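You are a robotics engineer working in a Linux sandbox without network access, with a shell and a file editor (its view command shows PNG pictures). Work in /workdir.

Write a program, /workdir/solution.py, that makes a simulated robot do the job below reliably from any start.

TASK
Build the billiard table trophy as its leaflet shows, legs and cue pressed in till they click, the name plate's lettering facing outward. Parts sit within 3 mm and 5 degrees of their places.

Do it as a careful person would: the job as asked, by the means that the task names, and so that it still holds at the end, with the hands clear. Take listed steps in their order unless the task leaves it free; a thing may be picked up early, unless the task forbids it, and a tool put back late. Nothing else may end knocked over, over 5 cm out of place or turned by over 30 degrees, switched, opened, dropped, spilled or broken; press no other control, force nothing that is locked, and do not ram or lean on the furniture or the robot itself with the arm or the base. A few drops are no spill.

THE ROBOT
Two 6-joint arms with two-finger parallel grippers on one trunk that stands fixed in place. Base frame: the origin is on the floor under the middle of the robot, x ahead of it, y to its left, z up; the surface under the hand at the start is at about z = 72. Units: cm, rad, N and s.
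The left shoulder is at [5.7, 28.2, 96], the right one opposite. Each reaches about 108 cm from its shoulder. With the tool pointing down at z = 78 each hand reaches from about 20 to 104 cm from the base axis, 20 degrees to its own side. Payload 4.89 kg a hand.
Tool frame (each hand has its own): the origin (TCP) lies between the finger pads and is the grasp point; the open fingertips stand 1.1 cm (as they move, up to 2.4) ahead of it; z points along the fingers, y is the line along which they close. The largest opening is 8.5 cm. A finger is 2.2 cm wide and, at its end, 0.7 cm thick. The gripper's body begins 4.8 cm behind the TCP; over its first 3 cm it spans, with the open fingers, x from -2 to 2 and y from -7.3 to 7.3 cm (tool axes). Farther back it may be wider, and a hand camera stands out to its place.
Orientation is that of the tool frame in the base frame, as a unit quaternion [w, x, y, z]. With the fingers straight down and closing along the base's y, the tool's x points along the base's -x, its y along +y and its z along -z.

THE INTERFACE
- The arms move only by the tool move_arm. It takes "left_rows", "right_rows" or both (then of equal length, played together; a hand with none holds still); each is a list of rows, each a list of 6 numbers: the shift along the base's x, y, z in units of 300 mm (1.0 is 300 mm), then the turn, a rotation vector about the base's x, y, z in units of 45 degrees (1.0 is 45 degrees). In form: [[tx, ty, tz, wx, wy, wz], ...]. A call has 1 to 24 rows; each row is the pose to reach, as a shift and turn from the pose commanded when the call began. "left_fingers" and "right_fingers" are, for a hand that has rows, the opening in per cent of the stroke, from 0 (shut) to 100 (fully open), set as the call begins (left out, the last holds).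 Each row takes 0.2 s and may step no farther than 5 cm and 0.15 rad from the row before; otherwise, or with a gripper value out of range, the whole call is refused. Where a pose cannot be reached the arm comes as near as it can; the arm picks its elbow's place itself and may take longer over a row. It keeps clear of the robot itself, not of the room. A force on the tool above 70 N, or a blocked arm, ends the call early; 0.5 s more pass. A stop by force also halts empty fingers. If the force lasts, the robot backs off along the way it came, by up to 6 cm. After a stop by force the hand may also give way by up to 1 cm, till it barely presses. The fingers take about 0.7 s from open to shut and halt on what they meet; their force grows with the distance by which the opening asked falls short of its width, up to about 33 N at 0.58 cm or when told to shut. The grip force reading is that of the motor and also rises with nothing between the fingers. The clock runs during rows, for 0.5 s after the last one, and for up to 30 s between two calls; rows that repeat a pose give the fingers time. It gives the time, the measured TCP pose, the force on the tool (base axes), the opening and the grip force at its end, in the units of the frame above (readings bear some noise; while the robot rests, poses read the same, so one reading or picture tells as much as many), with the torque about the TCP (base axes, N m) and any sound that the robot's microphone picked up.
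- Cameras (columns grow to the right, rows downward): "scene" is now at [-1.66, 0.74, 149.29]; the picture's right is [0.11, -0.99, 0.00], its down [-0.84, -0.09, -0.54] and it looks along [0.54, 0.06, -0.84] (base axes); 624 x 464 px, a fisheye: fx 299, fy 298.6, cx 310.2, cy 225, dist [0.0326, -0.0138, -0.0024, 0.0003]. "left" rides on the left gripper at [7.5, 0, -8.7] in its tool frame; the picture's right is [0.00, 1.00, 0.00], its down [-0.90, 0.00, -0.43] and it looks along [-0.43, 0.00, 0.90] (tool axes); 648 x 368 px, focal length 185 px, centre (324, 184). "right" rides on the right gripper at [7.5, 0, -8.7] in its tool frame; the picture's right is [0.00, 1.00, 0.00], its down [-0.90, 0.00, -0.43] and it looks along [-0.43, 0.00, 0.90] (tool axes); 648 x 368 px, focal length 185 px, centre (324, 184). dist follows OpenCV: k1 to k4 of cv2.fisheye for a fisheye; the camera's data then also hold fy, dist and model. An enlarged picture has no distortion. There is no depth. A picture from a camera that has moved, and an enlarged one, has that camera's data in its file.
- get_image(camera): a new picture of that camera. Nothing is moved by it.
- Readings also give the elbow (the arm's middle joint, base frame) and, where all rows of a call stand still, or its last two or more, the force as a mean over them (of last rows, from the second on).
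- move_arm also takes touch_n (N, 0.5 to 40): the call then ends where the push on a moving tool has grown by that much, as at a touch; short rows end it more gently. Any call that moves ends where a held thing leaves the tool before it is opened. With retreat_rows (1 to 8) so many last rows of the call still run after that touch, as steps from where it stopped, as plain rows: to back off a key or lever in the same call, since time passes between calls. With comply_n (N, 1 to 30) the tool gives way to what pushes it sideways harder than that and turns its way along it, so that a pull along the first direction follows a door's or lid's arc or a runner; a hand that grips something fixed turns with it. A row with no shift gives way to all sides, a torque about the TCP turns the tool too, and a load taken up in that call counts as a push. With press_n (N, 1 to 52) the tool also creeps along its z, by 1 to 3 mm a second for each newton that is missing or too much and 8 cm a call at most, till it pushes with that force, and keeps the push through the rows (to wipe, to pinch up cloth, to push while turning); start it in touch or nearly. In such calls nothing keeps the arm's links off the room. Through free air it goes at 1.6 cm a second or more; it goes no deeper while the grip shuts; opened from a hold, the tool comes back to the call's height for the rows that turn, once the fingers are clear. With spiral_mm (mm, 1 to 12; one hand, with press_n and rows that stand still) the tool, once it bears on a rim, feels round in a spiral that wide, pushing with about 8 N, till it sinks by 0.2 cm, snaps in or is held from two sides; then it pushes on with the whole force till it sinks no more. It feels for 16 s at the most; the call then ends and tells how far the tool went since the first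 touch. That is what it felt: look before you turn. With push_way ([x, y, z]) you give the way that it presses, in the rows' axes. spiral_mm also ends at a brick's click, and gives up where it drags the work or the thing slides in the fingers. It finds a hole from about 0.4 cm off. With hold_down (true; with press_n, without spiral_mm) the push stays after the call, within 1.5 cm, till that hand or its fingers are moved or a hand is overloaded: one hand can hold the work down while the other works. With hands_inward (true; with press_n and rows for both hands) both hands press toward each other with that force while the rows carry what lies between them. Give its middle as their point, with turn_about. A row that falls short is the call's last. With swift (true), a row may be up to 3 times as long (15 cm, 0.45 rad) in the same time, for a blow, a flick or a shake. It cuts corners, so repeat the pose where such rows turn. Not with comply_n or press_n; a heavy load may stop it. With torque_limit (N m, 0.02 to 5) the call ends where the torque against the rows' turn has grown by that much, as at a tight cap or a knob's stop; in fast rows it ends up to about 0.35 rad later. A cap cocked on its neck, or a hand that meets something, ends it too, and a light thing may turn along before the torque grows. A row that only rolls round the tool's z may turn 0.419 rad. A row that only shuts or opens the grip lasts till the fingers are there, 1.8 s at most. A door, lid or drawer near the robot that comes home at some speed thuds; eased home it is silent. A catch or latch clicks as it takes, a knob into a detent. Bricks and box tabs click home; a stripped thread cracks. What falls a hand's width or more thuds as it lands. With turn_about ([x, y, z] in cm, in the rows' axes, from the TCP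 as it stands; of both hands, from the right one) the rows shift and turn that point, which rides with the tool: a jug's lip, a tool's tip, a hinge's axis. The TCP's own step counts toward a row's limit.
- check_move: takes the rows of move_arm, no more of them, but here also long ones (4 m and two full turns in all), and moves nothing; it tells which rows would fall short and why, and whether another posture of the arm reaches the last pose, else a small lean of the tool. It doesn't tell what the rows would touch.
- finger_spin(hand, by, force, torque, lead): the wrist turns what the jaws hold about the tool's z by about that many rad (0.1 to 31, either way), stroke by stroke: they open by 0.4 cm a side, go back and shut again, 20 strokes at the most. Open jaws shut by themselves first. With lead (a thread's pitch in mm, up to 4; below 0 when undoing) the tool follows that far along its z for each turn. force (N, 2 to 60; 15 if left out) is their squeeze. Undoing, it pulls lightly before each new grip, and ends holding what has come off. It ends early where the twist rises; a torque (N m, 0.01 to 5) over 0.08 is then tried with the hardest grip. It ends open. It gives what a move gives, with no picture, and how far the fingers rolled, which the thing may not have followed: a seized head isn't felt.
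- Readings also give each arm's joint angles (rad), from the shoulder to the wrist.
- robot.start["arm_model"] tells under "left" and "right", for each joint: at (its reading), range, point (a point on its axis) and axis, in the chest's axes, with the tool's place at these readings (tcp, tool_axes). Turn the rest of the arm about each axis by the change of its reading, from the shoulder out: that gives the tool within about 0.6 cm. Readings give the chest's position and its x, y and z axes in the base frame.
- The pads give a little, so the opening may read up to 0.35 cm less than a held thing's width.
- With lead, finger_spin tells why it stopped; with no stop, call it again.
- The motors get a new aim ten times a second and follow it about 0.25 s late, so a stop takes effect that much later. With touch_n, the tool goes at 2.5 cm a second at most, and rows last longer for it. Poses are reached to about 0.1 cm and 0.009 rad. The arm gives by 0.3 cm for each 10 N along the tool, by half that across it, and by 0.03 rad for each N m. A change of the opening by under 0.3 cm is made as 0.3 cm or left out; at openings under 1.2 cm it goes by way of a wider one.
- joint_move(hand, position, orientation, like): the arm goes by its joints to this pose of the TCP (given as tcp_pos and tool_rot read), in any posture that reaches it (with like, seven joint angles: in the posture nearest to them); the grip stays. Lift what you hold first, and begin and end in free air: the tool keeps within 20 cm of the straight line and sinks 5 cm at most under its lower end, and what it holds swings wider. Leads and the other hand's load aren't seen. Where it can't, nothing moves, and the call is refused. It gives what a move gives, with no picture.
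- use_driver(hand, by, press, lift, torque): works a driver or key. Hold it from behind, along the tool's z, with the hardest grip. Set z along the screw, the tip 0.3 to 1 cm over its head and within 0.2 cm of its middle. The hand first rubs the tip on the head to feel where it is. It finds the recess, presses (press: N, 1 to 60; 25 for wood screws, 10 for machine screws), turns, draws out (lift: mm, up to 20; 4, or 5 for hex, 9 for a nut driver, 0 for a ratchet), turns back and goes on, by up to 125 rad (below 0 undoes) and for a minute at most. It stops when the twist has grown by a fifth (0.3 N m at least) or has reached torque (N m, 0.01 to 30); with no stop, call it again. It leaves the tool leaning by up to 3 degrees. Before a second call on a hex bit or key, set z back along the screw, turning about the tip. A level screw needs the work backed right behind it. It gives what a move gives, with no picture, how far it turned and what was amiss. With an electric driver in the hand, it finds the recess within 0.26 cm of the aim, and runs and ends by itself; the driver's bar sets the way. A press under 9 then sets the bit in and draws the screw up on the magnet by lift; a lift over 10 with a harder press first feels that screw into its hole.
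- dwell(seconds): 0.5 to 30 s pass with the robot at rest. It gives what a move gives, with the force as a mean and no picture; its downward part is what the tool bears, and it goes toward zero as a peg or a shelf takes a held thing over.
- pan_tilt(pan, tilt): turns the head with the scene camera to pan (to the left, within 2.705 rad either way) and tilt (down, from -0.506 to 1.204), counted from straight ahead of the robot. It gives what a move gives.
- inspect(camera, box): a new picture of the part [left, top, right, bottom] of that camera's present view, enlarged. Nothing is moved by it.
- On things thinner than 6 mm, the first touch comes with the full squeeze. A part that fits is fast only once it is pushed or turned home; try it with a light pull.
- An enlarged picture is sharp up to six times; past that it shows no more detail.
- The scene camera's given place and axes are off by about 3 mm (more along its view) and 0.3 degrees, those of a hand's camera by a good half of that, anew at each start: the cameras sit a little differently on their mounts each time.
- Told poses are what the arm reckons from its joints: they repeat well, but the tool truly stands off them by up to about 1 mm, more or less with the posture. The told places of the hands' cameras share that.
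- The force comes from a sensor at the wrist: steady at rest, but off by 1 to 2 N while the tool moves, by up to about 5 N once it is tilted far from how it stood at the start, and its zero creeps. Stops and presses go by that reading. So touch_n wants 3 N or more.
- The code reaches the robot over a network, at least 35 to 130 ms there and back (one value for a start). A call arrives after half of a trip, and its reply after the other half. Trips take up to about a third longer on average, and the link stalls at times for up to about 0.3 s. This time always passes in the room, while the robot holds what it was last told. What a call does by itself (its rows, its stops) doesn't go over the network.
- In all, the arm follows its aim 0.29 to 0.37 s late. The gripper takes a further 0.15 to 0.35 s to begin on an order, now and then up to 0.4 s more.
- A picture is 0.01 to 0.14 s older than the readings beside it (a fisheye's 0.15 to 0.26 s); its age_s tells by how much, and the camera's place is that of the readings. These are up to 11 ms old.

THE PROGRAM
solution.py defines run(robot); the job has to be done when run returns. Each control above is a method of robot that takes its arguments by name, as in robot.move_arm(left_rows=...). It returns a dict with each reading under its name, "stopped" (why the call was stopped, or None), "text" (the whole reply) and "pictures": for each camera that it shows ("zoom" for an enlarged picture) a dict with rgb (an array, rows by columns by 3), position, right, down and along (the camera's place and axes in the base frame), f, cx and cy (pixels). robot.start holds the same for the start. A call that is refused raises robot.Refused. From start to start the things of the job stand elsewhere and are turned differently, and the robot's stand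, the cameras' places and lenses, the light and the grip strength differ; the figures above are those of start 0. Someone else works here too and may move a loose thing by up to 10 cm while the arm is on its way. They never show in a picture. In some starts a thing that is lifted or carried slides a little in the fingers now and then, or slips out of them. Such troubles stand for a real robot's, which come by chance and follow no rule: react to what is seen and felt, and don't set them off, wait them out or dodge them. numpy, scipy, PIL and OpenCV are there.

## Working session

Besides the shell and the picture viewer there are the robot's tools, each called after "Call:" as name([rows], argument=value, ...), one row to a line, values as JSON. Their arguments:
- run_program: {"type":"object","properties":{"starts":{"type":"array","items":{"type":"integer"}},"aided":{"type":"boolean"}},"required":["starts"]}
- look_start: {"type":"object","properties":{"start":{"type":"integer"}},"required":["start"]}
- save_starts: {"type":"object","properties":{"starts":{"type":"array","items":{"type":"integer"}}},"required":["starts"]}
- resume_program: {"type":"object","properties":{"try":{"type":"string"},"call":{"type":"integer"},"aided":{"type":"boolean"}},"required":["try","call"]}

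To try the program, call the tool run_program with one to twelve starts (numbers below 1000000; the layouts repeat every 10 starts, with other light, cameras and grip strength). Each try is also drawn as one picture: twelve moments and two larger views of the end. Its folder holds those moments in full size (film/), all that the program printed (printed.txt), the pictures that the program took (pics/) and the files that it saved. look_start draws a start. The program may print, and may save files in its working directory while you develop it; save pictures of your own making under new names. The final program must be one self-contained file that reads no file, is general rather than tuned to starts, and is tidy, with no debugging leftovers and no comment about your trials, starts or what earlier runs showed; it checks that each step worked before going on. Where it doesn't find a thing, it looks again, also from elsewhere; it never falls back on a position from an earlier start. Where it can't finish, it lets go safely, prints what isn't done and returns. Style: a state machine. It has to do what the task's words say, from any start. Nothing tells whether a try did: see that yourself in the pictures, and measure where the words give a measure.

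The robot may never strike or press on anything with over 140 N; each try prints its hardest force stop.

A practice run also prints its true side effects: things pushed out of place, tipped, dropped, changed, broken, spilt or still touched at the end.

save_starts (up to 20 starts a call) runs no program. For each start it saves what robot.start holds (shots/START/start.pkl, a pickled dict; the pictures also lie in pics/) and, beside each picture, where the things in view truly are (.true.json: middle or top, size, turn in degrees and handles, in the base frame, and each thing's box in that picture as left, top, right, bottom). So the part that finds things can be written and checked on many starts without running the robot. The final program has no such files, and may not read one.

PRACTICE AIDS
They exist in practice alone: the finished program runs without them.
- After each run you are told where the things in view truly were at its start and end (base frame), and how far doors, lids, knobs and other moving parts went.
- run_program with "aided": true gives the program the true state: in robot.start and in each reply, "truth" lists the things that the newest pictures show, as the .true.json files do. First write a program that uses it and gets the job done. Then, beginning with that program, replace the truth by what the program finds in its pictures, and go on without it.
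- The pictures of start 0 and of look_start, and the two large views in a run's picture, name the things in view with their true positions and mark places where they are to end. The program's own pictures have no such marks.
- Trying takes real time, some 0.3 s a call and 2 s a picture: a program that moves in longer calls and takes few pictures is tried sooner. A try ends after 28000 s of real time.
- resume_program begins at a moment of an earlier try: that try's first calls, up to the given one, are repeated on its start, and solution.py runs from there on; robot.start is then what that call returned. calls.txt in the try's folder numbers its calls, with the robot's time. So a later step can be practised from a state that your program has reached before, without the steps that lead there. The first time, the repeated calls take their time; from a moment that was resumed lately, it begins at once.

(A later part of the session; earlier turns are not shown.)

```bash
cd /workdir; sed -n 300,600p src/i_build.py; cat resume.py; ls faults; cat build.sh; cat ed.py
```

```text
            for height, spin, tilt in ((13, -110, 0), (11, 0, 0), (9, 0, -25), (13, 110, 0)):
                self.view_from_above(arm, self.plinth.middle, height, spin, tilt)
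                view = arm.look(self.plinth.points)
                fit = fit_shape(SHAPES['plinth'], self.plinth.pose, [view], [0.6, 0.6, 0.3, 0.006, 0.006, 0.02],
                                solids_of(self.world.but(self.plinth)))
                if fit.quality > 0.4:
                    views.append(view)
                    fits.append(fit)
            if len(fits) < 3 or max(gap_between(fit.pose, fits[-1].pose)[0] for fit in fits) > 1.2:
                self.world.things.remove(self.plinth)
                return self.failed('the plinth has moved', State.SURVEY)
            arm.camera_error, self.plinth.pose = camera_error(views, fits)
            arm.calibrated = self.plinth.exact = True
            note('  camera', arm.name, arm.camera_error, self.plinth.pose, np.array([f.quality for f in fits]))  # DBG
        shift = pose((self.plinth.middle - before) * [1, 1, 0])
        self.scene_error = inv(self.scene.told) @ shift @ self.scene.camera
        for thing in self.world.but(self.plinth):
            thing.pose = shift @ thing.pose
        return State.CHOOSE

    def choose(self):
        if self.step is None:
            return State.REVIEW
        if self.step.failures > MOST_FAILURES:
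            return State.DONE
        parts = self.loose(self.step.kind)
        parts = [part for part in parts if support_level(part, [self.plinth]) > BENCH_Z] or parts
        if not parts:
            return State.SEARCH if self.spots else self.failed('not found', State.SURVEY)
        pick = self.cheapest(parts, [self.goal])
        self.pick, self.aside = pick or self.clearing(parts), pick is None
        if self.pick is None and not all(part.hemmed for part in parts):
            for part in parts:
                part.hemmed = True
            return State.CHOOSE
        if self.pick is None:
            self.spots, self.world.things = [part.middle for part in parts], self.world.but(*parts)
            return self.failed('no free grip', State.SEARCH)
        self.arm, self.part, self.place = self.pick.arm, self.pick.thing, None
        note('  pick', self.arm.name, self.part.kind, self.pick.tool, 'cost', self.pick.cost)  # DBG
        return self.failed(f'the {self.part.kind} has to be moved first', State.APPROACH) if self.aside else State.APPROACH

    def search(self):
        step, spot = self.step, self.spots.pop(0) * [1, 1, 0] + BENCH_Z * Z
        self.arm = min(self.rig.arms, key=lambda arm: np.linalg.norm(arm.shoulder - spot))
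        self.view_from_above(self.arm, spot, 14)
        area = spot[:2] + [[-13], [13]]
        view = self.arm.look(bench_grid(area, 13).reshape(-1, 3), tiles=3)
        KEEP[0] = 0  # DBG
        seated = judged(step.kind, self.goal, [view], [0.3, 0.3, 0.5, 0.05, 0.05, 0.03], self.world.things)
        if seated.merit > 0.45 and not overlaps(seated, self.world.but(*self.work)):
            KEEP[0] = 1  # DBG
            self.world.things.append(seated)
            self.part, self.tries = seated, 0
            return State.CHECK
        self.world.forget_moved(view, self.loose())
        self.world.discover(view, area, {step.kind for step in self.steps if step.part is None})
        KEEP[0] = 1  # DBG
        return State.CHOOSE

    def approach(self):
        pick, arm, part = self.pick, self.arm, self.part
        if pick.stroke is None:
            self.travel(arm, self.lookout(arm, pick.backed(6), pick.opening), pick.opening)
        if pick.stroke is not None or self.visible(part) < 0.4:
            self.view_from_above(arm, part.middle, 10)
        views = [arm.look(part.points, 1.5), arm.look(part.points, 8)]
        if not self.measure_loose(part, views[:1]):
            self.world.refuted.append(part)
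            return self.missed(part, 'not where it was')
        if part.kind == 'plate':
            part.pose = read_plate(views[0], part.pose)
        for other in self.world.but(part, *self.work):
            if other.solids.distances(part.points).min() < (3 if other.exact else 6) and other.shape.size < 16:
                self.measure_loose(other, views, tilted=False)
        self.pick = self.cheapest([part], None if self.aside else [self.goal], [arm])
        if self.pick is None and pick.stroke is not None:
            self.pick = self.nudging(part, [arm])
        if self.pick is None:
            return self.failed('no free grip from here', State.CHOOSE)
        note('  pick', self.pick.tool, 'cost', self.pick.cost, 'open', self.pick.opening, self.pick.stroke)  # DBG
        return State.GRASP if self.pick.stroke is None else State.NUDGE

    def nudge(self):
        pick, arm, part = self.pick, self.arm, self.part
        self.travel(arm, pick.backed(5), 0)
        arm.settle(pick.backed(5))
        if not arm.feel(pick.tool):
            arm.feel(shifted(pick.tool, pick.stroke), 10, 0.3)
            note('  nudge force', arm.reading('ft_force'))  # DBG
        gone = (arm.pose[:3, 3] - pick.tool[:3, 3]) * [1, 1, 0]
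        note('  nudged', gone, arm.pose[2, 3] - pick.tool[2, 3], arm.reading('ft_force'))  # DBG
        clear = shifted(arm.pose, -0.4 * gone / max(np.linalg.norm(gone), 0.4))
        arm.move(clear, raised(clear, 5), step=0.6)
        self.world.things.remove(part)
        self.spots = [part.middle + gone]
        return State.SEARCH

    def grasp(self):
        pick, arm = self.pick, self.arm
        self.travel(arm, pick.backed(4.5), pick.opening)
        if not arm.feel(pick.backed(1.5), step=0.4):
            arm.settle(pick.backed(1.5))
            arm.feel(pick.tool)
        there = gap_between(arm.pose, pick.tool)[0] < 0.3
        moved = there and not self.still_there()
        if there and not moved:
            arm.grip(0)
            note('  down', inv(pick.tool) @ arm.pose, 'width', arm.width, pick.width, arm.reading('grasp_force'), arm.reading('ft_force'))  # DBG
            if arm.holding and abs(arm.width - pick.width) < 0.3:
                pick.held = shifted(pick.held, -(inv(pick.tool) @ arm.pose)[:3, 3] * [1, 0, 1])
                self.spots, self.tries, self.step.home, arm.loaded, arm.misses = [], 0, False, True, []
                arm.move(raised(arm.pose, 2.7), step=0.5)
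                return State.SET_ASIDE if self.aside else State.CARRY
            arm.grip(pick.opening)
        note('  short', inv(pick.tool) @ arm.pose)  # DBG
        arm.move(pick.backed(2), pick.backed(4.5), step=1.0)
        arm.misses.append(pick.tool)
        return self.failed('it has been moved' if moved else 'no grip', State.APPROACH)

    def carry(self):
        pick, arm, part = self.pick, self.arm, self.part
        for _ in range(4):
            part.pose = arm.pose @ pick.held
            if hidden_share(part.points[::8], carry(arm.pose, CAMERA), self.world.obstacles(part)) > 0.4:
                arm.move(within_reach(arm, raised(arm.pose, 2)), step=0.7)
        if self.measure_held() is None:
            return self.failed('not to be made out in the hand', State.SET_ASIDE)
        self.place = best_place(arm, part.kind, pick.held, arm.width, [self.goal], self.world.obstacles(part))
        if self.place is None:
            return self.failed('cannot be put in as it is held', State.SET_ASIDE)
        note('  place', self.place.tool(pick.held), 'drop', self.place.drop, 'cost', self.place.cost)  # DBG
        self.travel(arm, self.place.tool(pick.held, self.step.entry + 2.5))
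        return State.ALIGN

    def align(self):
        arm, height = self.arm, self.step.entry + 0.5
        for _ in range(3):
            before = self.aim(height)
            if not self.gauge():
                return self.failed('not to be made out over the work', State.SET_ASIDE)
            if change_between(self.place.held, self.pick.held) > 1.2:
                return self.failed('it has slid in the fingers', State.CARRY)
            target = self.aim(height)
            arm.move(raised(target, max(0, arm.pose[2, 3] - target[2, 3])), step=0.5)
            if not arm.feel(target, step=0.4):
                arm.settle(target)
            note('  aligned', self.step.misfit(arm.pose @ self.pick.held, self.place.goal).ravel())  # DBG
            if change_between(before, target) < 0.4:
                break
        return State.INSERT

    def insert(self):
        arm, step = self.arm, self.step
        wanted = 0.45 if step.kind in TURNED else 0.15
        for force in (4.0, 9.0):
            arm.feel(self.aim(self.place.drop or -0.25), force)
            note('  insert', force, 'left', self.height_left(), step.misfit(arm.pose @ self.pick.held, self.place.goal).ravel(), arm.reading('ft_force'))  # DBG
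            if self.height_left() < wanted:
                break
        self.gauge(swung=False)
        note('  gauged', step.misfit(arm.pose @ self.pick.held, self.place.goal).ravel())  # DBG
        if self.height_left() < wanted + 0.1:
            if step.kind == 'cue':
                step.home = arm.push(52)
            return State.RELEASE
        arm.move(raised(arm.pose, max(0.8, step.entry + 0.8 - self.height_left())), step=0.3)
        self.tries += 1
        return State.ALIGN if self.tries < len(TRIES) else self.failed('does not go in', State.SET_ASIDE)

    def release(self):
        self.part.pose, self.tries = self.place.goal, 0
        self.let_go()
        return State.CHECK

    def press(self):
        arm, step, part = self.arm, self.step, self.part
        if part.kind == 'leg':
            width, point = 1.2, LEG_SHOULDER * Z
        elif part.kind == 'cue':
            width, point = 2.0, (part.shape.high[2] - 4.8 - tip_ahead(2.0)) * Z
        else:
            mark = step.marks[step.misfit(part.pose, self.goal)[:, 2].argmax()]
            width, point = 0.0, (0.7 * mark[0], 0.7 * mark[1], BEAM_TOP if part.kind == 'beam' else part.shape.high[2])
        spot, obstacles = carry(part.pose, point) + tip_ahead(width) * Z, self.world.obstacles(part)
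        tools = [oriented(spot, yaw) for yaw in np.arange(12) * deg(30)]
        tool = max(tools, key=lambda T: obstacles.clearance(hand_balls(arm, T, width)) - 0.2 * abs(arm.posture(T).spin))
        above = raised(tool, part.points[:, 2].max() + tip_ahead(width) + 1.5 - tool[2, 3])
        self.travel(arm, above, width)
        arm.settle(above)
        arm.feel(raised(tool, -0.5))
        if abs(arm.pose[2, 3] - tool[2, 3]) < 0.6:
            snapped = arm.push(52 if part.kind in TURNED else 14)
            felt = arm.pose[2, 3] - tip_ahead(width) - carry(self.goal, point)[2]
            step.home = snapped if part.kind in TURNED else felt < 0.2
            note('  pressed', snapped, 'felt', felt)  # DBG
        arm.move(above, step=1.0)
        self.tries += 1
        return State.CHECK

    def check(self):
        step, part, arm = self.step, self.part, self.arm
        arm.move(self.lookout(arm, raised(arm.pose, 1.5), STROKE), width=STROKE)
        for slack in (1, 2.5):
            views = [arm.look(part.points, 1.5), arm.look(np.vstack([part.points, self.plinth.points]), 0.5)]
            self.measure_work(views)
            sigma = slack * np.array([0.2, 0.2, 0.04 if part.kind in BALLS else 0.25, 0.03, 0.03, 0.02])
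            found = judged(part.kind, self.goal, views[:1], sigma, self.world.but(part))
            note('  placed', inv(self.goal) @ found.pose, 'merit', found.merit, step.misfit(found.pose, self.goal).ravel())  # DBG
            if found.merit > 0.35 or slack > 1:
                break
            self.view_from_above(arm, found.middle, 7, 0, -20)
        if found.merit < 0.3:
            return self.missed(part, 'not in its place')
        part.pose, part.exact = read_plate(views[0], found.pose) if part.kind == 'plate' else found.pose, True
        misfit = step.misfit(part.pose, self.goal)
        beside, high = np.linalg.norm(misfit[:, :2], axis=1).max(), misfit[:, 2].max()
        if step.home if part.kind in TURNED else beside < 0.3 and high < (0.35 if step.home else 0.2):
            part.pose, step.part = self.goal, part
            return State.CHOOSE
        if beside < 0.4 and high < step.entry and self.tries < 3 and part.kind not in BALLS:
            return State.PRESS
        return self.failed('sits badly', State.CHOOSE)

    def set_aside(self):
        arm, part, held = self.arm, self.part, self.pick.held
        goals = self.spare_places(part)
        place = best_place(arm, part.kind, held, arm.width, goals, self.world.obstacles(part))
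        if place:
            tool = place.tool(held)
        else:
            tool = oriented(goals[0][:3, 3], yaw_and_tilt(arm.pose)[0])
            tool = raised(tool, BENCH_Z - Thing(part.kind, tool @ held).points[:, 2].min())
        self.travel(arm, raised(tool, 3))
        arm.feel(raised(tool, -1.0), step=0.3)
        part.pose = arm.pose @ held
        self.let_go()
        self.world.things.remove(part)
        self.spots = [part.middle]
        return State.SEARCH

    def recover(self):
        arm = self.rig.mover
        self.rig.order('dwell', seconds=1.0)
        dropped, arm.loaded = arm.loaded and not arm.holding, arm.loaded and arm.holding
        arm.feel(within_reach(arm, raised(arm.pose, 2.5)), 15, 0.5)
        if dropped:
            self.part.pose = arm.pose @ self.pick.held
            state = self.missed(self.part, 'slipped out of the fingers')
            self.spots += [arm.last_hold[:3, 3]] * int(gap_between(arm.last_hold, arm.pose)[0] > 12)
            return state
        if self.arm is not None and self.arm.loaded:
            return State.SET_ASIDE if self.aside else State.CARRY
        return State.SURVEY

    def review(self):
        self.view_from_above(self.arm, self.plinth.middle + 8 * Z, 10, 0, -15)
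        view = self.arm.look(np.vstack([thing.points for thing in self.work]), tiles=2)
        self.measure_work([view])
        for step in self.steps:
            part = step.part
            found = judged(part.kind, part.pose, [view], [0.1, 0.1, 0.1, 0.01, 0.01, 0.01], self.world.but(part))
            note('  review', step.name, found.merit, found.seen, step.misfit(found.pose, part.pose).ravel())  # DBG
            if found.seen > 0.5 and found.merit < 0.15:
                step.part = None
                return self.missed(part, 'no longer in its place')
        return State.DONE

    def finish(self):
        """Sets down what is still held, takes the hands clear and tells what is left undone."""
        for arm in self.rig.arms:
            try:
                if arm.loaded:
                    arm.loaded = False
                    arm.feel(raised(arm.pose, BENCH_Z - arm.pose[2, 3]), step=0.4)
                    self.let_go()
                self.follow(arm, arm.parked)
            except (Interrupted, self.rig.robot.Refused) as trouble:
                print(f'The {arm.name} hand is not parked: {trouble}')
        missing = [step.name for step in self.steps if step.part is None]
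        print('Not done: ' + ', '.join(missing) if missing else 'The trophy is built.')


def run(robot):
    if 'arm_model' not in robot.start or robot.start['time_s'] > 1: return exec(open('/workdir/resume.py').read(), globals(), locals())  # DBG
    pickle.dump(dict(robot.start), open('start.pkl', 'wb'))  # DBG
    Builder(robot).run()
import glob,os
_run,_call=open('/workdir/resume.txt').read().split()[:2]
_d=glob.glob('/workdir/runs/%s*'%_run)[0]
_S=pickle.load(open('%s/state%s.pkl'%(_d,_call),'rb'))
_f=_d+'/start.pkl'
if not os.path.exists(_f): _f='/workdir/shots/%s/start.pkl'%_d.split('start')[-1]
robot.start=pickle.load(open(_f,'rb'))
CLOCK[1]=int(_call); B=Builder(robot)
B.world.area=_S['area']
B.world.things=[]
for _k,_p,_m,_e in _S['things']: B.world.things.append(Thing(_k,_p,_m,1.0,_e))
for _s,_i in zip(B.steps,_S['parts']): _s.part=None if _i is None else B.world.things[_i]
for _a,_e in zip(B.rig.arms,_S['errors']): _a.camera_error,_a.calibrated=_e,True
B.scene_error=_S['scene']; B.arm=B.rig.arms[0]; KEEP[0]=1
B.rig.order('dwell',seconds=0.5)
_args=open('/workdir/resume.txt').read().split()[2:]
if _args:
    _n=B.steps.index(B.step)+int(_args[0]); _choose=B.choose
    B.choose=lambda B=B,_n=_n,_choose=_choose: State.DONE if B.step is not None and B.steps.index(B.step)>=_n else _choose()
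if len(_args)>1: exec(open('/workdir/faults/%s.py'%_args[1]).read(),globals(),locals())
B.run(State.CHOOSE)
#!/bin/sh
# build.sh [final]
cd /workdir
if [ "$1" = final ]; then cat src/*.py | grep -v '# DBG$' > solution.py; else cat src/*.py > solution.py; fi
python3 -m py_compile solution.py && wc -l solution.py
def sub(f,a,b,n=1):
    f=f if '/' in f else [x for x in __import__('glob').glob('/workdir/src/*.py') if x.split('/')[-1].startswith(f)][0]
    s=open(f).read(); assert s.count(a)>=1,(f,a); assert n!=1 or s.count(a)==1,('many',f,a); open(f,'w').write(s.replace(a,b))
def between(f,a,b,new):
    """replaces from the start of a up to the start of b"""
    f=f if '/' in f else [x for x in __import__('glob').glob('/workdir/src/*.py') if x.split('/')[-1].startswith(f)][0]
    s=open(f).read(); assert s.count(a)==1,(f,a,s.count(a)); i=s.index(a); j=s.index(b,i+1) if b else len(s); open(f,'w').write(s[:i]+new+s[j:])
```

```bash
cd /workdir; ./build.sh; cp solution.py v/sol_021.py
```

```text
2191 solution.py
```

Call:
run_program(starts=[20,23,24,21,22,30])

```text
start 20: the program ran to its end; ended at 989 s after 642 calls; force stops 0; side effects: none; picture: runs/021_start20/film.png
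truly, at the start (base frame, cm): marble trophy plinth middle [69.5, 10.7, 73.3], turned -89.0 degrees; pinned trophy beam middle [50.9, -12.8, 73.9], turned 172.0 degrees; end slate middle [85.8, 18.6, 72.4], turned -85.0 degrees; short cushion rail middle [89.7, -15.3, 72.7], turned -171.0 degrees; long cushion rail middle [83.2, -15.6, 72.7], turned -84.0 degrees; pinned trophy beam middle [51.3, -0.5, 73.9], turned 47.0 degrees; end slate middle [85.1, -0.7, 72.4], turned -91.0 degrees; short cushion rail middle [65.1, -10.2, 72.7], turned -162.0 degrees; long cushion rail middle [75.2, -16.2, 72.7], turned -108.0 degrees; middle slate middle [85.0, 9.7, 72.4], turned -90.0 degrees; white trophy ball middle [56.3, 18.4, 73.1], turned 32.0 degrees; red trophy ball middle [87.3, 47.1, 73.1], turned -170.0 degrees; yellow trophy ball middle [75.9, 29.5, 74.9], turned -114.0 degrees; brass name plate middle [79.8, 32.5, 74.3], turned -90.0 degrees; turned trophy leg middle [64.4, 42.7, 73.1], turned 62.0 degrees; turned trophy leg middle [49.3, 32.4, 73.1], turned 145.0 degrees
truly, at the end (base frame, cm): marble trophy plinth middle [69.5, 10.7, 73.3], turned -89.0 degrees; pinned trophy beam middle [66.5, 10.6, 80.5], turned -89.0 degrees; end slate middle [70.7, 16.7, 80.6], turned 91.0 degrees; short cushion rail middle [71.0, 2.7, 81.8], turned -89.0 degrees; long cushion rail middle [66.6, 10.7, 81.8], turned 91.0 degrees; pinned trophy beam middle [75.3, 10.8, 80.5], turned -89.0 degrees; end slate middle [71.0, 4.8, 80.6], turned -89.0 degrees; short cushion rail middle [70.8, 18.7, 81.8], turned 91.0 degrees; long cushion rail middle [75.1, 10.8, 81.8], turned -89.0 degrees; middle slate middle [70.9, 10.7, 80.6], turned -89.0 degrees; white trophy ball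 middle [72.2, 15.8, 81.9], turned 125.0 degrees; red trophy ball middle [70.9, 10.7, 81.9], turned 56.0 degrees; yellow trophy ball middle [69.6, 5.7, 81.9], turned -24.0 degrees; brass name plate middle [63.1, 10.5, 75.1], turned -89.0 degrees; turned trophy leg middle [66.6, 4.0, 76.5], turned 169.0 degrees; turned trophy leg middle [75.2, 17.4, 76.5], turned 175.0 degrees
front right leg: not found
white ball: not where it was
white ball: not found
The trophy is built.

start 23: the program ran to its end; ended at 1136 s after 771 calls; force stops 0; side effects: none; picture: runs/021_start23/film.png
truly, at the start (base frame, cm): marble trophy plinth middle [68.2, 4.7, 73.3], turned -90.0 degrees; pinned trophy beam middle [64.1, -19.3, 73.9], turned -75.0 degrees; end slate middle [85.3, 12.5, 72.4], turned -91.0 degrees; short cushion rail middle [84.2, -16.9, 72.7], turned 69.0 degrees; long cushion rail middle [71.4, -19.7, 72.7], turned -93.0 degrees; pinned trophy beam middle [45.4, -8.2, 73.9], turned 62.0 degrees; end slate middle [83.6, -5.5, 72.4], turned 177.0 degrees; short cushion rail middle [85.3, -26.6, 72.7], turned -154.0 degrees; long cushion rail middle [75.9, -19.5, 72.7], turned -90.0 degrees; middle slate middle [85.0, 4.7, 72.4], turned -90.0 degrees; white trophy ball middle [90.4, 13.7, 74.0], turned 67.0 degrees; red trophy ball middle [86.0, 11.5, 74.0], turned -140.0 degrees; yellow trophy ball middle [79.5, 37.1, 73.1], turned 178.0 degrees; brass name plate middle [80.1, 25.0, 74.3], turned -90.0 degrees; turned trophy leg middle [54.8, 21.2, 73.1], turned -180.0 degrees; turned trophy leg middle [56.3, 6.0, 73.1], turned -53.0 degrees
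truly, at the end (base frame, cm): marble trophy plinth middle [68.2, 4.7, 73.3], turned -90.0 degrees; pinned trophy beam middle [74.0, 4.6, 80.5], turned -90.0 degrees; end slate middle [69.6, -1.3, 80.6], turned -90.0 degrees; short cushion rail middle [69.7, -3.4, 81.8], turned -90.0 degrees; long cushion rail middle [73.8, 4.6, 81.8], turned -90.0 degrees; pinned trophy beam middle [65.2, 4.6, 80.5], turned 90.0 degrees; end slate middle [69.6, 10.6, 80.6], turned 90.0 degrees; short cushion rail middle [69.6, 12.7, 81.8], turned 90.0 degrees; long cushion rail middle [65.4, 4.7, 81.8], turned 90.0 degrees; middle slate middle [69.6, 4.6, 80.6], turned -90.0 degrees; white trophy ball middle [71.0, 9.6, 81.9], turned -149.0 degrees; red trophy ball middle [69.6, 4.6, 81.9], turned 43.0 degrees; yellow trophy ball middle [68.2, -0.3, 81.9], turned -110.0 degrees; brass name plate middle [61.8, 4.7, 75.1], turned -90.0 degrees; turned trophy leg middle [74.0, 11.3, 76.5], turned 173.0 degrees; turned trophy leg middle [65.2, 11.3, 76.5], turned 173.0 degrees
right slate: the red ball has to be moved first
right slate: the white ball has to be moved first
right slate: it moved in the fingers
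right slate: slipped out of the fingers
middle slate: it moved in the fingers
middle slate: slipped out of the fingers
front rail: it moved in the fingers
front rail: slipped out of the fingers
name plate: it moved in the fingers
name plate: slipped out of the fingers
The trophy is built.

start 24: the program crashed; ended at 1296 s after 1407 calls; force stops 0; side effects: none; picture: runs/021_start24/film.png
truly, at the start (base frame, cm): marble trophy plinth middle [74.2, -0.3, 73.3], turned -89.0 degrees; pinned trophy beam middle [65.5, -24.5, 73.9], turned -90.0 degrees; end slate middle [90.0, 8.9, 72.4], turned -90.0 degrees; short cushion rail middle [88.4, -28.7, 72.7], turned 6.0 degrees; long cushion rail middle [48.6, -14.0, 72.7], turned -162.0 degrees; pinned trophy beam middle [71.8, -25.7, 73.9], turned 80.0 degrees; end slate middle [90.1, -12.7, 72.4], turned -86.0 degrees; short cushion rail middle [54.7, -26.9, 72.7], turned -11.0 degrees; long cushion rail middle [81.0, -26.0, 72.7], turned -96.0 degrees; middle slate middle [90.2, -2.8, 72.4], turned -88.0 degrees; white trophy ball middle [62.6, 17.9, 73.1], turned -125.0 degrees; red trophy ball middle [93.1, 17.9, 73.1], turned 135.0 degrees; yellow trophy ball middle [90.8, 3.2, 73.1], turned 98.0 degrees; brass name plate middle [84.8, 22.5, 74.3], turned -90.0 degrees; turned trophy leg middle [53.4, 4.0, 73.1], turned 176.0 degrees; turned trophy leg middle [52.2, 13.2, 73.1], turned -174.0 degrees
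truly, at the end (base frame, cm): marble trophy plinth middle [74.2, -0.3, 73.3], turned -89.0 degrees; pinned trophy beam middle [80.1, -0.2, 80.5], turned -89.0 degrees; end slate middle [75.9, -6.3, 80.6], turned -89.0 degrees; short cushion rail middle [75.8, -8.3, 81.8], turned -89.0 degrees; long cushion rail middle [71.4, -0.3, 81.8], turned 91.0 degrees; pinned trophy beam middle [71.3, -0.4, 80.5], turned -88.0 degrees; end slate middle [75.5, 5.7, 80.6], turned 91.0 degrees; short cushion rail middle [75.4, 7.7, 81.8], turned 92.0 degrees; long cushion rail middle [79.8, -0.2, 81.8], turned -89.0 degrees; middle slate middle [75.6, -0.3, 80.6], turned -89.0 degrees; white trophy ball middle [77.0, 4.7, 81.9], turned -124.0 degrees; red trophy ball middle [75.6, -0.3, 81.9], turned 92.0 degrees; brass name plate middle [84.8, 22.5, 74.3], turned -90.0 degrees; turned trophy leg middle [71.1, 6.2, 76.5], turned 176.0 degrees; turned trophy leg middle [80.2, -6.8, 76.5], turned 141.0 degrees; turned trophy leg middle [71.4, -7.0, 76.5], turned 168.0 degrees
front right leg: not where it was
yellow ball: not found
yellow ball: not found
yellow ball: not found
yellow ball: not found
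Traceback (most recent call last):
  File "solution.py", line 2191, in run
    Builder(robot).run()
    ~~~~~~~~~~~~~~~~~~^^
  File "solution.py", line 1657, in run
    state = getattr(self, state.name.lower())()
  File "solution.py", line 1950, in search
    self.view_from_above(self.arm, spot, 14)
    ~~~~~~~~~~~~~~~~~~~~^^^^^^^^^^^^^^^^^^^^
  File "solution.py", line 1820, in view_from_above
    self.travel(arm, self.lookout(arm, tool, STROKE), STROKE)
    ~~~~~~~~~~~^^^^^^^^^^^^^^^^^^^^^^^^^^^^^^^^^^^^^^^^^^^^^^
  File "solution.py", line 1794, in travel
    self.follow(arm, goal, width)
    ~~~~~~~~~~~^^^^^^^^^^^^^^^^^^
  File "solution.py", line 1805, in follow
    arm.go(list(rows), width, **({'touch_n': 8.0} if tight else {}))
    ~~~~~~^^^^^^^^^^^^^^^^^^^^^^^^^^^^^^^^^^^^^^^^^^^^^^^^^^^^^^^^^^
  File "solution.py", line 1187, in go
    if self.play(poses, width, **options):
       ~~~~~~~~~^^^^^^^^^^^^^^^^^^^^^^^^^
  File "solution.py", line 1171, in play
    stop = self.rig.order('move_arm', **order, **options)['stopped']
           ~~~~~~~~~~~~~~^^^^^^^^^^^^^^^^^^^^^^^^^^^^^^^^
  File "solution.py", line 1085, in order
    if CLOCK[1] > 1400: raise SystemError('too many calls')  # DBG
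                        ^^^^^^^^^^^^^^^^^^^^^^^^^^^^^^^^^^^
SystemError: too many calls

start 21: the program ran to its end; ended at 1220 s after 1320 calls; force stops 0; side effects: none; picture: runs/021_start21/film.png
truly, at the start (base frame, cm): marble trophy plinth middle [67.2, 4.8, 73.3], turned -93.0 degrees; pinned trophy beam middle [47.7, -2.8, 73.9], turned 87.0 degrees; end slate middle [83.9, 14.9, 72.4], turned -101.0 degrees; short cushion rail middle [89.2, -22.3, 72.7], turned 173.0 degrees; long cushion rail middle [70.7, -19.4, 72.7], turned -99.0 degrees; pinned trophy beam middle [60.8, -21.0, 73.9], turned 114.0 degrees; end slate middle [86.0, -7.8, 72.4], turned -81.0 degrees; short cushion rail middle [82.1, -21.8, 72.7], turned -171.0 degrees; long cushion rail middle [75.9, -19.5, 72.7], turned -90.0 degrees; middle slate middle [85.6, 2.6, 72.4], turned -86.0 degrees; white trophy ball middle [79.1, 3.6, 73.1], turned 110.0 degrees; red trophy ball middle [60.0, 20.3, 73.1], turned 163.0 degrees; yellow trophy ball middle [77.5, 35.0, 74.9], turned 6.0 degrees; brass name plate middle [79.8, 27.5, 74.3], turned -90.0 degrees; turned trophy leg middle [89.7, 21.7, 73.1], turned -90.0 degrees; turned trophy leg middle [91.7, 32.1, 73.1], turned -71.0 degrees
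truly, at the end (base frame, cm): marble trophy plinth middle [67.2, 4.8, 73.3], turned -93.0 degrees; pinned trophy beam middle [52.4, -2.9, 72.9], turned 104.0 degrees; end slate middle [83.9, 14.9, 72.4], turned -101.0 degrees; short cushion rail middle [89.2, -22.3, 72.7], turned 173.0 degrees; long cushion rail middle [70.7, -19.4, 72.7], turned -99.0 degrees; pinned trophy beam middle [73.0, 4.5, 80.5], turned -92.0 degrees; end slate middle [86.0, -7.8, 72.4], turned -81.0 degrees; short cushion rail middle [82.1, -21.8, 72.7], turned -171.0 degrees; long cushion rail middle [75.9, -19.5, 72.7], turned -90.0 degrees; middle slate middle [85.6, 2.6, 72.4], turned -86.0 degrees; white trophy ball middle [79.1, 3.6, 73.1], turned 110.0 degrees; red trophy ball middle [60.0, 20.3, 73.1], turned 163.0 degrees; yellow trophy ball middle [77.5, 35.0, 74.9], turned 6.0 degrees; brass name plate middle [79.8, 27.5, 74.3], turned -90.0 degrees; turned trophy leg middle [64.5, 11.6, 76.5], turned 170.0 degrees; turned trophy leg middle [63.9, -1.6, 76.5], turned 156.0 degrees
front left leg: the leg has to be moved first
front right leg: the leg has to be moved first
front right leg: it moved in the fingers
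front right leg: slipped out of the fingers
front right leg: the leg has to be moved first
front beam: it moved in the fingers
front beam: slipped out of the fingers
front beam: not found
front beam: not found
front beam: not found
front beam: no grip
front beam: no grip
front beam: not where it was
front beam: not found
front beam: not found
Not done: front beam, left slate, right slate, middle slate, left rail, right rail, rear rail, front rail, white ball, red ball, yellow ball, cue, name plate

start 22: the program ran to its end; ended at 970 s after 630 calls; force stops 0; side effects: none; picture: runs/021_start22/film.png
truly, at the start (base frame, cm): marble trophy plinth middle [63.2, -0.3, 73.3], turned -90.0 degrees; pinned trophy beam middle [42.4, -0.3, 73.9], turned -103.0 degrees; end slate middle [79.3, 8.7, 72.4], turned -100.0 degrees; short cushion rail middle [76.8, -26.4, 72.7], turned 10.0 degrees; long cushion rail middle [63.8, -26.2, 72.7], turned -91.0 degrees; pinned trophy beam middle [50.2, -25.2, 73.9], turned -80.0 degrees; end slate middle [80.1, -12.1, 72.4], turned -91.0 degrees; short cushion rail middle [86.9, -27.9, 72.7], turned 164.0 degrees; long cushion rail middle [70.1, -25.6, 72.7], turned -99.0 degrees; middle slate middle [79.8, -2.5, 72.4], turned -88.0 degrees; white trophy ball middle [77.4, 27.7, 74.9], turned 39.0 degrees; yellow trophy ball middle [50.5, 37.0, 73.1], turned 115.0 degrees; brass name plate middle [77.6, 20.8, 74.3], turned -90.0 degrees; turned trophy leg middle [73.9, 8.1, 74.0], turned -96.0 degrees; turned trophy leg middle [36.9, 14.7, 73.1], turned 136.0 degrees; turned trophy leg middle [45.2, 14.4, 73.1], turned 90.0 degrees
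truly, at the end (base frame, cm): marble trophy plinth middle [63.2, -0.3, 73.3], turned -90.0 degrees; pinned trophy beam middle [60.2, -0.3, 80.5], turned 90.0 degrees; end slate middle [64.6, -6.3, 80.6], turned -90.0 degrees; short cushion rail middle [64.6, 7.7, 81.8], turned 90.0 degrees; long cushion rail middle [60.4, -0.3, 81.8], turned 90.0 degrees; pinned trophy beam middle [69.0, -0.3, 80.5], turned 90.0 degrees; end slate middle [64.6, 5.7, 80.6], turned 89.0 degrees; short cushion rail middle [64.6, -8.3, 81.8], turned -90.0 degrees; long cushion rail middle [68.8, -0.3, 81.8], turned -90.0 degrees; middle slate middle [64.6, -0.3, 80.6], turned -90.0 degrees; white trophy ball middle [66.0, 4.7, 81.9], turned 177.0 degrees; red trophy ball middle [64.6, -0.3, 81.9], turned -65.0 degrees; yellow trophy ball middle [63.2, -5.3, 81.9], turned 144.0 degrees; brass name plate middle [56.9, -0.3, 75.1], turned -90.0 degrees; turned trophy leg middle [60.2, -6.9, 76.5], turned 143.0 degrees; turned trophy leg middle [60.2, 6.3, 76.5], turned 173.0 degrees
middle slate: the red ball has to be moved first
The trophy is built.

start 30: the program ran to its end; ended at 1007 s after 608 calls; force stops 0; side effects: none; picture: runs/021_start30/film.png
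truly, at the start (base frame, cm): marble trophy plinth middle [69.5, 10.7, 73.3], turned -89.0 degrees; pinned trophy beam middle [50.9, -12.8, 73.9], turned 172.0 degrees; end slate middle [85.8, 18.6, 72.4], turned -85.0 degrees; short cushion rail middle [89.7, -15.3, 72.7], turned -171.0 degrees; long cushion rail middle [83.2, -15.6, 72.7], turned -84.0 degrees; pinned trophy beam middle [51.3, -0.5, 73.9], turned 47.0 degrees; end slate middle [85.1, -0.7, 72.4], turned -91.0 degrees; short cushion rail middle [65.1, -10.2, 72.7], turned -162.0 degrees; long cushion rail middle [75.2, -16.2, 72.7], turned -108.0 degrees; middle slate middle [85.0, 9.7, 72.4], turned -90.0 degrees; white trophy ball middle [56.3, 18.4, 73.1], turned 32.0 degrees; red trophy ball middle [87.3, 47.1, 73.1], turned -170.0 degrees; yellow trophy ball middle [75.9, 29.5, 74.9], turned -114.0 degrees; brass name plate middle [79.8, 32.5, 74.3], turned -90.0 degrees; turned trophy leg middle [64.4, 42.7, 73.1], turned 62.0 degrees; turned trophy leg middle [49.3, 32.4, 73.1], turned 145.0 degrees
truly, at the end (base frame, cm): marble trophy plinth middle [69.5, 10.7, 73.3], turned -89.0 degrees; pinned trophy beam middle [66.5, 10.6, 80.5], turned -89.0 degrees; end slate middle [70.8, 16.7, 80.6], turned 91.0 degrees; short cushion rail middle [71.1, 2.7, 81.8], turned -89.0 degrees; long cushion rail middle [66.7, 10.6, 81.8], turned 91.0 degrees; pinned trophy beam middle [75.3, 10.8, 80.5], turned 91.0 degrees; end slate middle [71.0, 4.7, 80.6], turned -89.0 degrees; short cushion rail middle [70.8, 18.7, 81.8], turned 91.0 degrees; long cushion rail middle [75.1, 10.8, 81.8], turned -89.0 degrees; middle slate middle [70.9, 10.7, 80.6], turned -88.0 degrees; white trophy ball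 middle [72.2, 15.7, 81.9], turned 120.0 degrees; red trophy ball middle [70.9, 10.7, 81.9], turned 41.0 degrees; yellow trophy ball middle [69.6, 5.6, 81.9], turned -17.0 degrees; brass name plate middle [63.0, 10.5, 75.1], turned -89.0 degrees; turned trophy leg middle [66.6, 4.0, 76.5], turned 169.0 degrees; turned trophy leg middle [75.2, 17.4, 76.5], turned 173.0 degrees
The trophy is built.
```

```bash
cd /workdir; grep -n "yellow ball" runs/021_start24/log.txt | head -40; echo; awk '/CHOOSE yellow/{f=1} f' runs/021_start24/log.txt | cut -c1-200 | head -70
```

```text
123:165 264.2   gone yellow ball (84.97 23.72 74.90 | 0.0 0.0 0.0) 0.01
436:525 786.1 == CHOOSE yellow ball
439:536 795.2   doubt yellow ball (71.62 48.79 73.11 | 0.0 0.0 -0.0) 0.42
440:536 795.2   doubt yellow ball (89.57 -36.02 73.10 | -0.0 -0.0 -0.0) 0.31
441:536 795.2   doubt yellow ball (70.33 35.10 73.10 | -0.0 -0.0 -0.0) 0.29
442:536 795.2   doubt yellow ball (87.98 -35.84 73.10 | -0.0 0.0 -0.0) 0.27
444:536 795.2 == CHOOSE yellow ball
446:546 800.6   doubt yellow ball (83.67 44.19 73.10 | -0.0 0.0 -0.0) 0.14
447:546 800.6   doubt yellow ball (83.68 39.75 73.10 | -0.0 0.0 0.0) 0.14
448:546 800.6   doubt yellow ball (83.18 40.31 74.50 | -0.0 0.0 -0.0) 0.13
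449:546 800.6 == CHOOSE yellow ball
451:557 809.5   doubt yellow ball (100.05 -39.64 73.10 | 0.0 0.0 0.0) 0.12
452:557 809.5 == CHOOSE yellow ball
454:568 818.9 == CHOOSE yellow ball
456:579 828.3   doubt yellow ball (100.23 -39.68 73.10 | -0.0 0.0 -0.0) 0.10
457:579 828.3   doubt yellow ball (75.59 -36.35 73.10 | 0.0 0.0 -0.0) 0.10
458:579 828.3 == CHOOSE yellow ball
460:589 832.1 == CHOOSE yellow ball
462:600 843.3 == CHOOSE yellow ball
464:611 854.5 == CHOOSE yellow ball
466:622 865.5 == CHOOSE yellow ball
468:632 871.0   doubt yellow ball (89.59 4.71 73.10 | 0.0 -0.0 -0.0) 0.11
469:632 871.0 == CHOOSE yellow ball
471:642 873.3 == CHOOSE yellow ball
473:653 882.9 == CHOOSE yellow ball
475:663 885.4   doubt yellow ball (72.86 -14.34 73.10 | -0.0 -0.0 0.0) 0.11
476:663 885.4 == CHOOSE yellow ball
478:673 888.1 == CHOOSE yellow ball
480:683 890.7 == CHOOSE yellow ball
482:693 895.5 == CHOOSE yellow ball
484:703 897.9 == CHOOSE yellow ball
486:714 907.6 == CHOOSE yellow ball
488:724 910.3 == CHOOSE yellow ball
490:734 913.6 == CHOOSE yellow ball
492:744 916.5 == CHOOSE yellow ball
494:754 919.1 == CHOOSE yellow ball
496:764 923.2 == CHOOSE yellow ball
498:774 926.0   doubt yellow ball (71.77 47.18 73.10 | -0.0 0.0 0.0) 0.10
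499:774 926.0   doubt yellow ball (74.65 46.74 73.10 | -0.0 0.0 -0.0) 0.10
500:774 926.0 == CHOOSE yellow ball

525 786.1 == CHOOSE yellow ball
525 786.1 !! not found
525 786.1 == SURVEY 
536 795.2   doubt yellow ball (71.62 48.79 73.11 | 0.0 0.0 -0.0) 0.42
536 795.2   doubt yellow ball (89.57 -36.02 73.10 | -0.0 -0.0 -0.0) 0.31
536 795.2   doubt yellow ball (70.33 35.10 73.10 | -0.0 -0.0 -0.0) 0.29
536 795.2   doubt yellow ball (87.98 -35.84 73.10 | -0.0 0.0 -0.0) 0.27
536 795.2    
536 795.2 == CHOOSE yellow ball
536 795.2 == SEARCH 
546 800.6   doubt yellow ball (83.67 44.19 73.10 | -0.0 0.0 -0.0) 0.14
546 800.6   doubt yellow ball (83.68 39.75 73.10 | -0.0 0.0 0.0) 0.14
546 800.6   doubt yellow ball (83.18 40.31 74.50 | -0.0 0.0 -0.0) 0.13
546 800.6 == CHOOSE yellow ball
546 800.6 == SEARCH 
557 809.5   doubt yellow ball (100.05 -39.64 73.10 | 0.0 0.0 0.0) 0.12
557 809.5 == CHOOSE yellow ball
557 809.5 == SEARCH 
568 818.9 == CHOOSE yellow ball
568 818.9 == SEARCH 
579 828.3   doubt yellow ball (100.23 -39.68 73.10 | -0.0 0.0 -0.0) 0.10
579 828.3   doubt yellow ball (75.59 -36.35 73.10 | 0.0 0.0 -0.0) 0.10
579 828.3 == CHOOSE yellow ball
579 828.3 == SEARCH 
589 832.1 == CHOOSE yellow ball
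589 832.1 == SEARCH 
600 843.3 == CHOOSE yellow ball
600 843.3 == SEARCH 
611 854.5 == CHOOSE yellow ball
611 854.5 == SEARCH 
622 865.5 == CHOOSE yellow ball
622 865.5 == SEARCH 
632 871.0   doubt yellow ball (89.59 4.71 73.10 | 0.0 -0.0 -0.0) 0.11
632 871.0 == CHOOSE yellow ball
632 871.0 == SEARCH 
642 873.3 == CHOOSE yellow ball
642 873.3 == SEARCH 
653 882.9 == CHOOSE yellow ball
653 882.9 == SEARCH 
663 885.4   doubt yellow ball (72.86 -14.34 73.10 | -0.0 -0.0 0.0) 0.11
663 885.4 == CHOOSE yellow ball
663 885.4 == SEARCH 
673 888.1 == CHOOSE yellow ball
673 888.1 == SEARCH 
683 890.7 == CHOOSE yellow ball
683 890.7 == SEARCH 
693 895.5 == CHOOSE yellow ball
693 895.5 == SEARCH 
703 897.9 == CHOOSE yellow ball
703 897.9 == SEARCH 
714 907.6 == CHOOSE yellow ball
714 907.6 == SEARCH 
724 910.3 == CHOOSE yellow ball
724 910.3 == SEARCH 
734 913.6 == CHOOSE yellow ball
734 913.6 == SEARCH 
744 916.5 == CHOOSE yellow ball
744 916.5 == SEARCH 
754 919.1 == CHOOSE yellow ball
754 919.1 == SEARCH 
764 923.2 == CHOOSE yellow ball
764 923.2 == SEARCH 
774 926.0   doubt yellow ball (71.77 47.18 73.10 | -0.0 0.0 0.0) 0.10
774 926.0   doubt yellow ball (74.65 46.74 73.10 | -0.0 0.0 -0.0) 0.10
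774 926.0 == CHOOSE yellow ball
774 926.0 == SEARCH 
784 930.4 == CHOOSE yellow ball
784 930.4 !! not found
784 930.4 == SURVEY 
795 938.6   doubt yellow ball (108.13 -36.15 73.10 | 0.0 -0.0 0.0) 0.43
```

```bash
cd /workdir; awk '/CHOOSE front beam/{f=1} f' runs/021_start21/log.txt | cut -c1-200 | head -60; head -5 runs/021_start24/log.txt | cut -c1-900
```

```text
296 469.7 == CHOOSE front beam
296 469.7   pick right beam (47.67 -2.91 74.74 | -179.9 0.0 87.5) cost 0.60
296 469.7 == APPROACH 
300 476.7   near beam (47.72 -2.83 72.02 | 0.0 -0.1 87.4) merit 0.97 moved [ 0.06  0.07 -0.03] free 0.97 [ 0.   -0.    0.03]
300 476.7   pick (47.72 -2.83 74.70 | 180.0 0.0 -92.6) cost 0.60 open 2.70 None
300 476.7 == GRASP 
308 491.2   there 0.89 0.71 [-0.02  0.    0.04]
309 492.6   down (0.00 0.03 -0.01 | 0.3 -0.2 0.0) width 1.81 1.80 39.50 [0.7, 0.3, 0.0]
310 494.7 == CARRY 
311 494.7   held 0 [0.88 0.88 0.89] (0.03 0.07 -0.05 | -0.2 0.2 0.1)
311 494.7   place (64.26 4.92 81.27 | -179.8 0.0 -92.6) drop 0 cost 0.15
312 496.2     STOP stopped in row 5 (right hand): the held thing left the tool; the commanded pose is now the measured one
312 496.2 !! it moved in the fingers
312 496.2 == RECOVER 
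314 499.4 !! slipped out of the fingers
314 499.4 == SEARCH 
324 501.9   doubt beam (51.62 -3.07 71.95 | 0.1 -0.0 104.4) 0.20
324 501.9   doubt beam (51.73 -3.15 71.76 | 0.0 -0.0 -75.6) 0.16
324 501.9   doubt beam (50.84 -0.25 72.06 | 0.1 0.0 104.4) 0.12
324 501.9   doubt beam (52.48 -6.67 72.08 | -0.1 0.0 -75.6) 0.12
324 501.9 == CHOOSE front beam
324 501.9 !! not found
324 501.9 == SURVEY 
335 511.6   doubt beam (51.73 -3.22 71.99 | -0.1 0.0 104.4) 0.39
335 511.6   doubt beam (51.73 -3.22 71.99 | 0.1 -0.0 -75.6) 0.38
335 511.6   doubt beam (80.11 3.95 72.00 | -0.0 -0.0 -92.3) 0.25
335 511.6   doubt beam (111.99 -30.97 72.00 | 0.0 0.0 -179.9) 0.18
335 511.6   doubt beam (66.77 -31.03 72.00 | -0.0 0.0 -179.9) 0.16
335 511.6   doubt beam (104.74 -33.46 72.01 | 0.0 0.0 -179.9) 0.14
335 511.6   doubt beam (66.68 61.90 72.00 | -0.0 -0.0 90.5) 0.13
335 511.6   doubt beam (88.23 -33.47 72.01 | -0.0 0.0 -179.9) 0.12
335 511.6   doubt beam (82.14 -33.48 72.01 | -0.0 0.0 -179.9) 0.12
335 511.6   doubt beam (77.78 -33.49 72.01 | -0.0 0.0 -179.9) 0.11
335 511.6   doubt beam (93.33 -33.47 72.00 | -0.0 -0.0 0.1) 0.11
335 511.6   doubt beam (80.11 3.96 72.00 | -0.0 0.0 87.7) 0.11
335 511.6   doubt beam (73.30 -33.49 72.00 | -0.0 0.0 -179.9) 0.10
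335 511.6    
335 511.6 == CHOOSE front beam
335 511.6 == SEARCH 
345 520.6   doubt beam (51.74 -3.76 71.99 | 0.0 -0.0 -75.6) 0.16
345 520.6   doubt beam (51.43 -2.55 71.99 | 0.0 -0.0 104.4) 0.15
345 520.6   doubt beam (51.31 -2.07 71.99 | 0.0 0.0 -75.6) 0.15
345 520.6   doubt beam (51.31 -2.06 71.99 | -0.0 0.0 104.4) 0.14
345 520.6   doubt beam (52.41 -6.34 71.98 | 0.0 -0.0 -75.5) 0.10
345 520.6   doubt beam (50.59 0.67 72.01 | 0.0 -0.0 104.4) 0.10
345 520.6 == CHOOSE front beam
345 520.6 == SEARCH 
355 523.8   doubt beam (51.57 -3.03 71.93 | -0.0 0.1 104.4) 0.18
355 523.8   doubt beam (51.57 -3.02 71.92 | -0.0 -0.1 -75.6) 0.18
355 523.8   doubt beam (51.51 -2.88 72.02 | -0.0 -0.0 104.4) 0.17
355 523.8   doubt beam (50.63 0.55 72.00 | 0.0 -0.0 104.4) 0.11
355 523.8   doubt beam (50.59 0.75 71.98 | -0.0 -0.0 -75.6) 0.10
355 523.8 == CHOOSE front beam
355 523.8 == SEARCH 
366 536.0   gone short rail (81.95 -21.97 72.02 | 0.0 -0.1 -80.5) 0.39
366 536.0   doubt short rail (72.70 -7.46 74.61 | 0.0 0.0 80.0) 0.12
366 536.0 == CHOOSE front beam
366 536.0 == SEARCH 
377 549.0   doubt beam (113.45 -31.69 72.00 | 0.3 -0.0 -0.1) 0.22
377 549.0   doubt beam (98.93 -33.28 72.00 | 0.0 -0.0 -179.9) 0.19
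  0   0.0 == SURVEY 
 11  10.6   doubt plate (68.70 -37.93 72.16 | -90.0 -0.0 -0.4) 0.40
 11  10.6   doubt plate (87.73 22.16 73.96 | -90.0 -0.0 90.1) 0.35
 11  10.6   doubt plate (83.95 22.15 73.96 | -90.0 0.0 -89.9) 0.34
 11  10.6   doubt plate (75.95 -37.99 72.15 | -90.0 0.0 -0.4) 0.30
```

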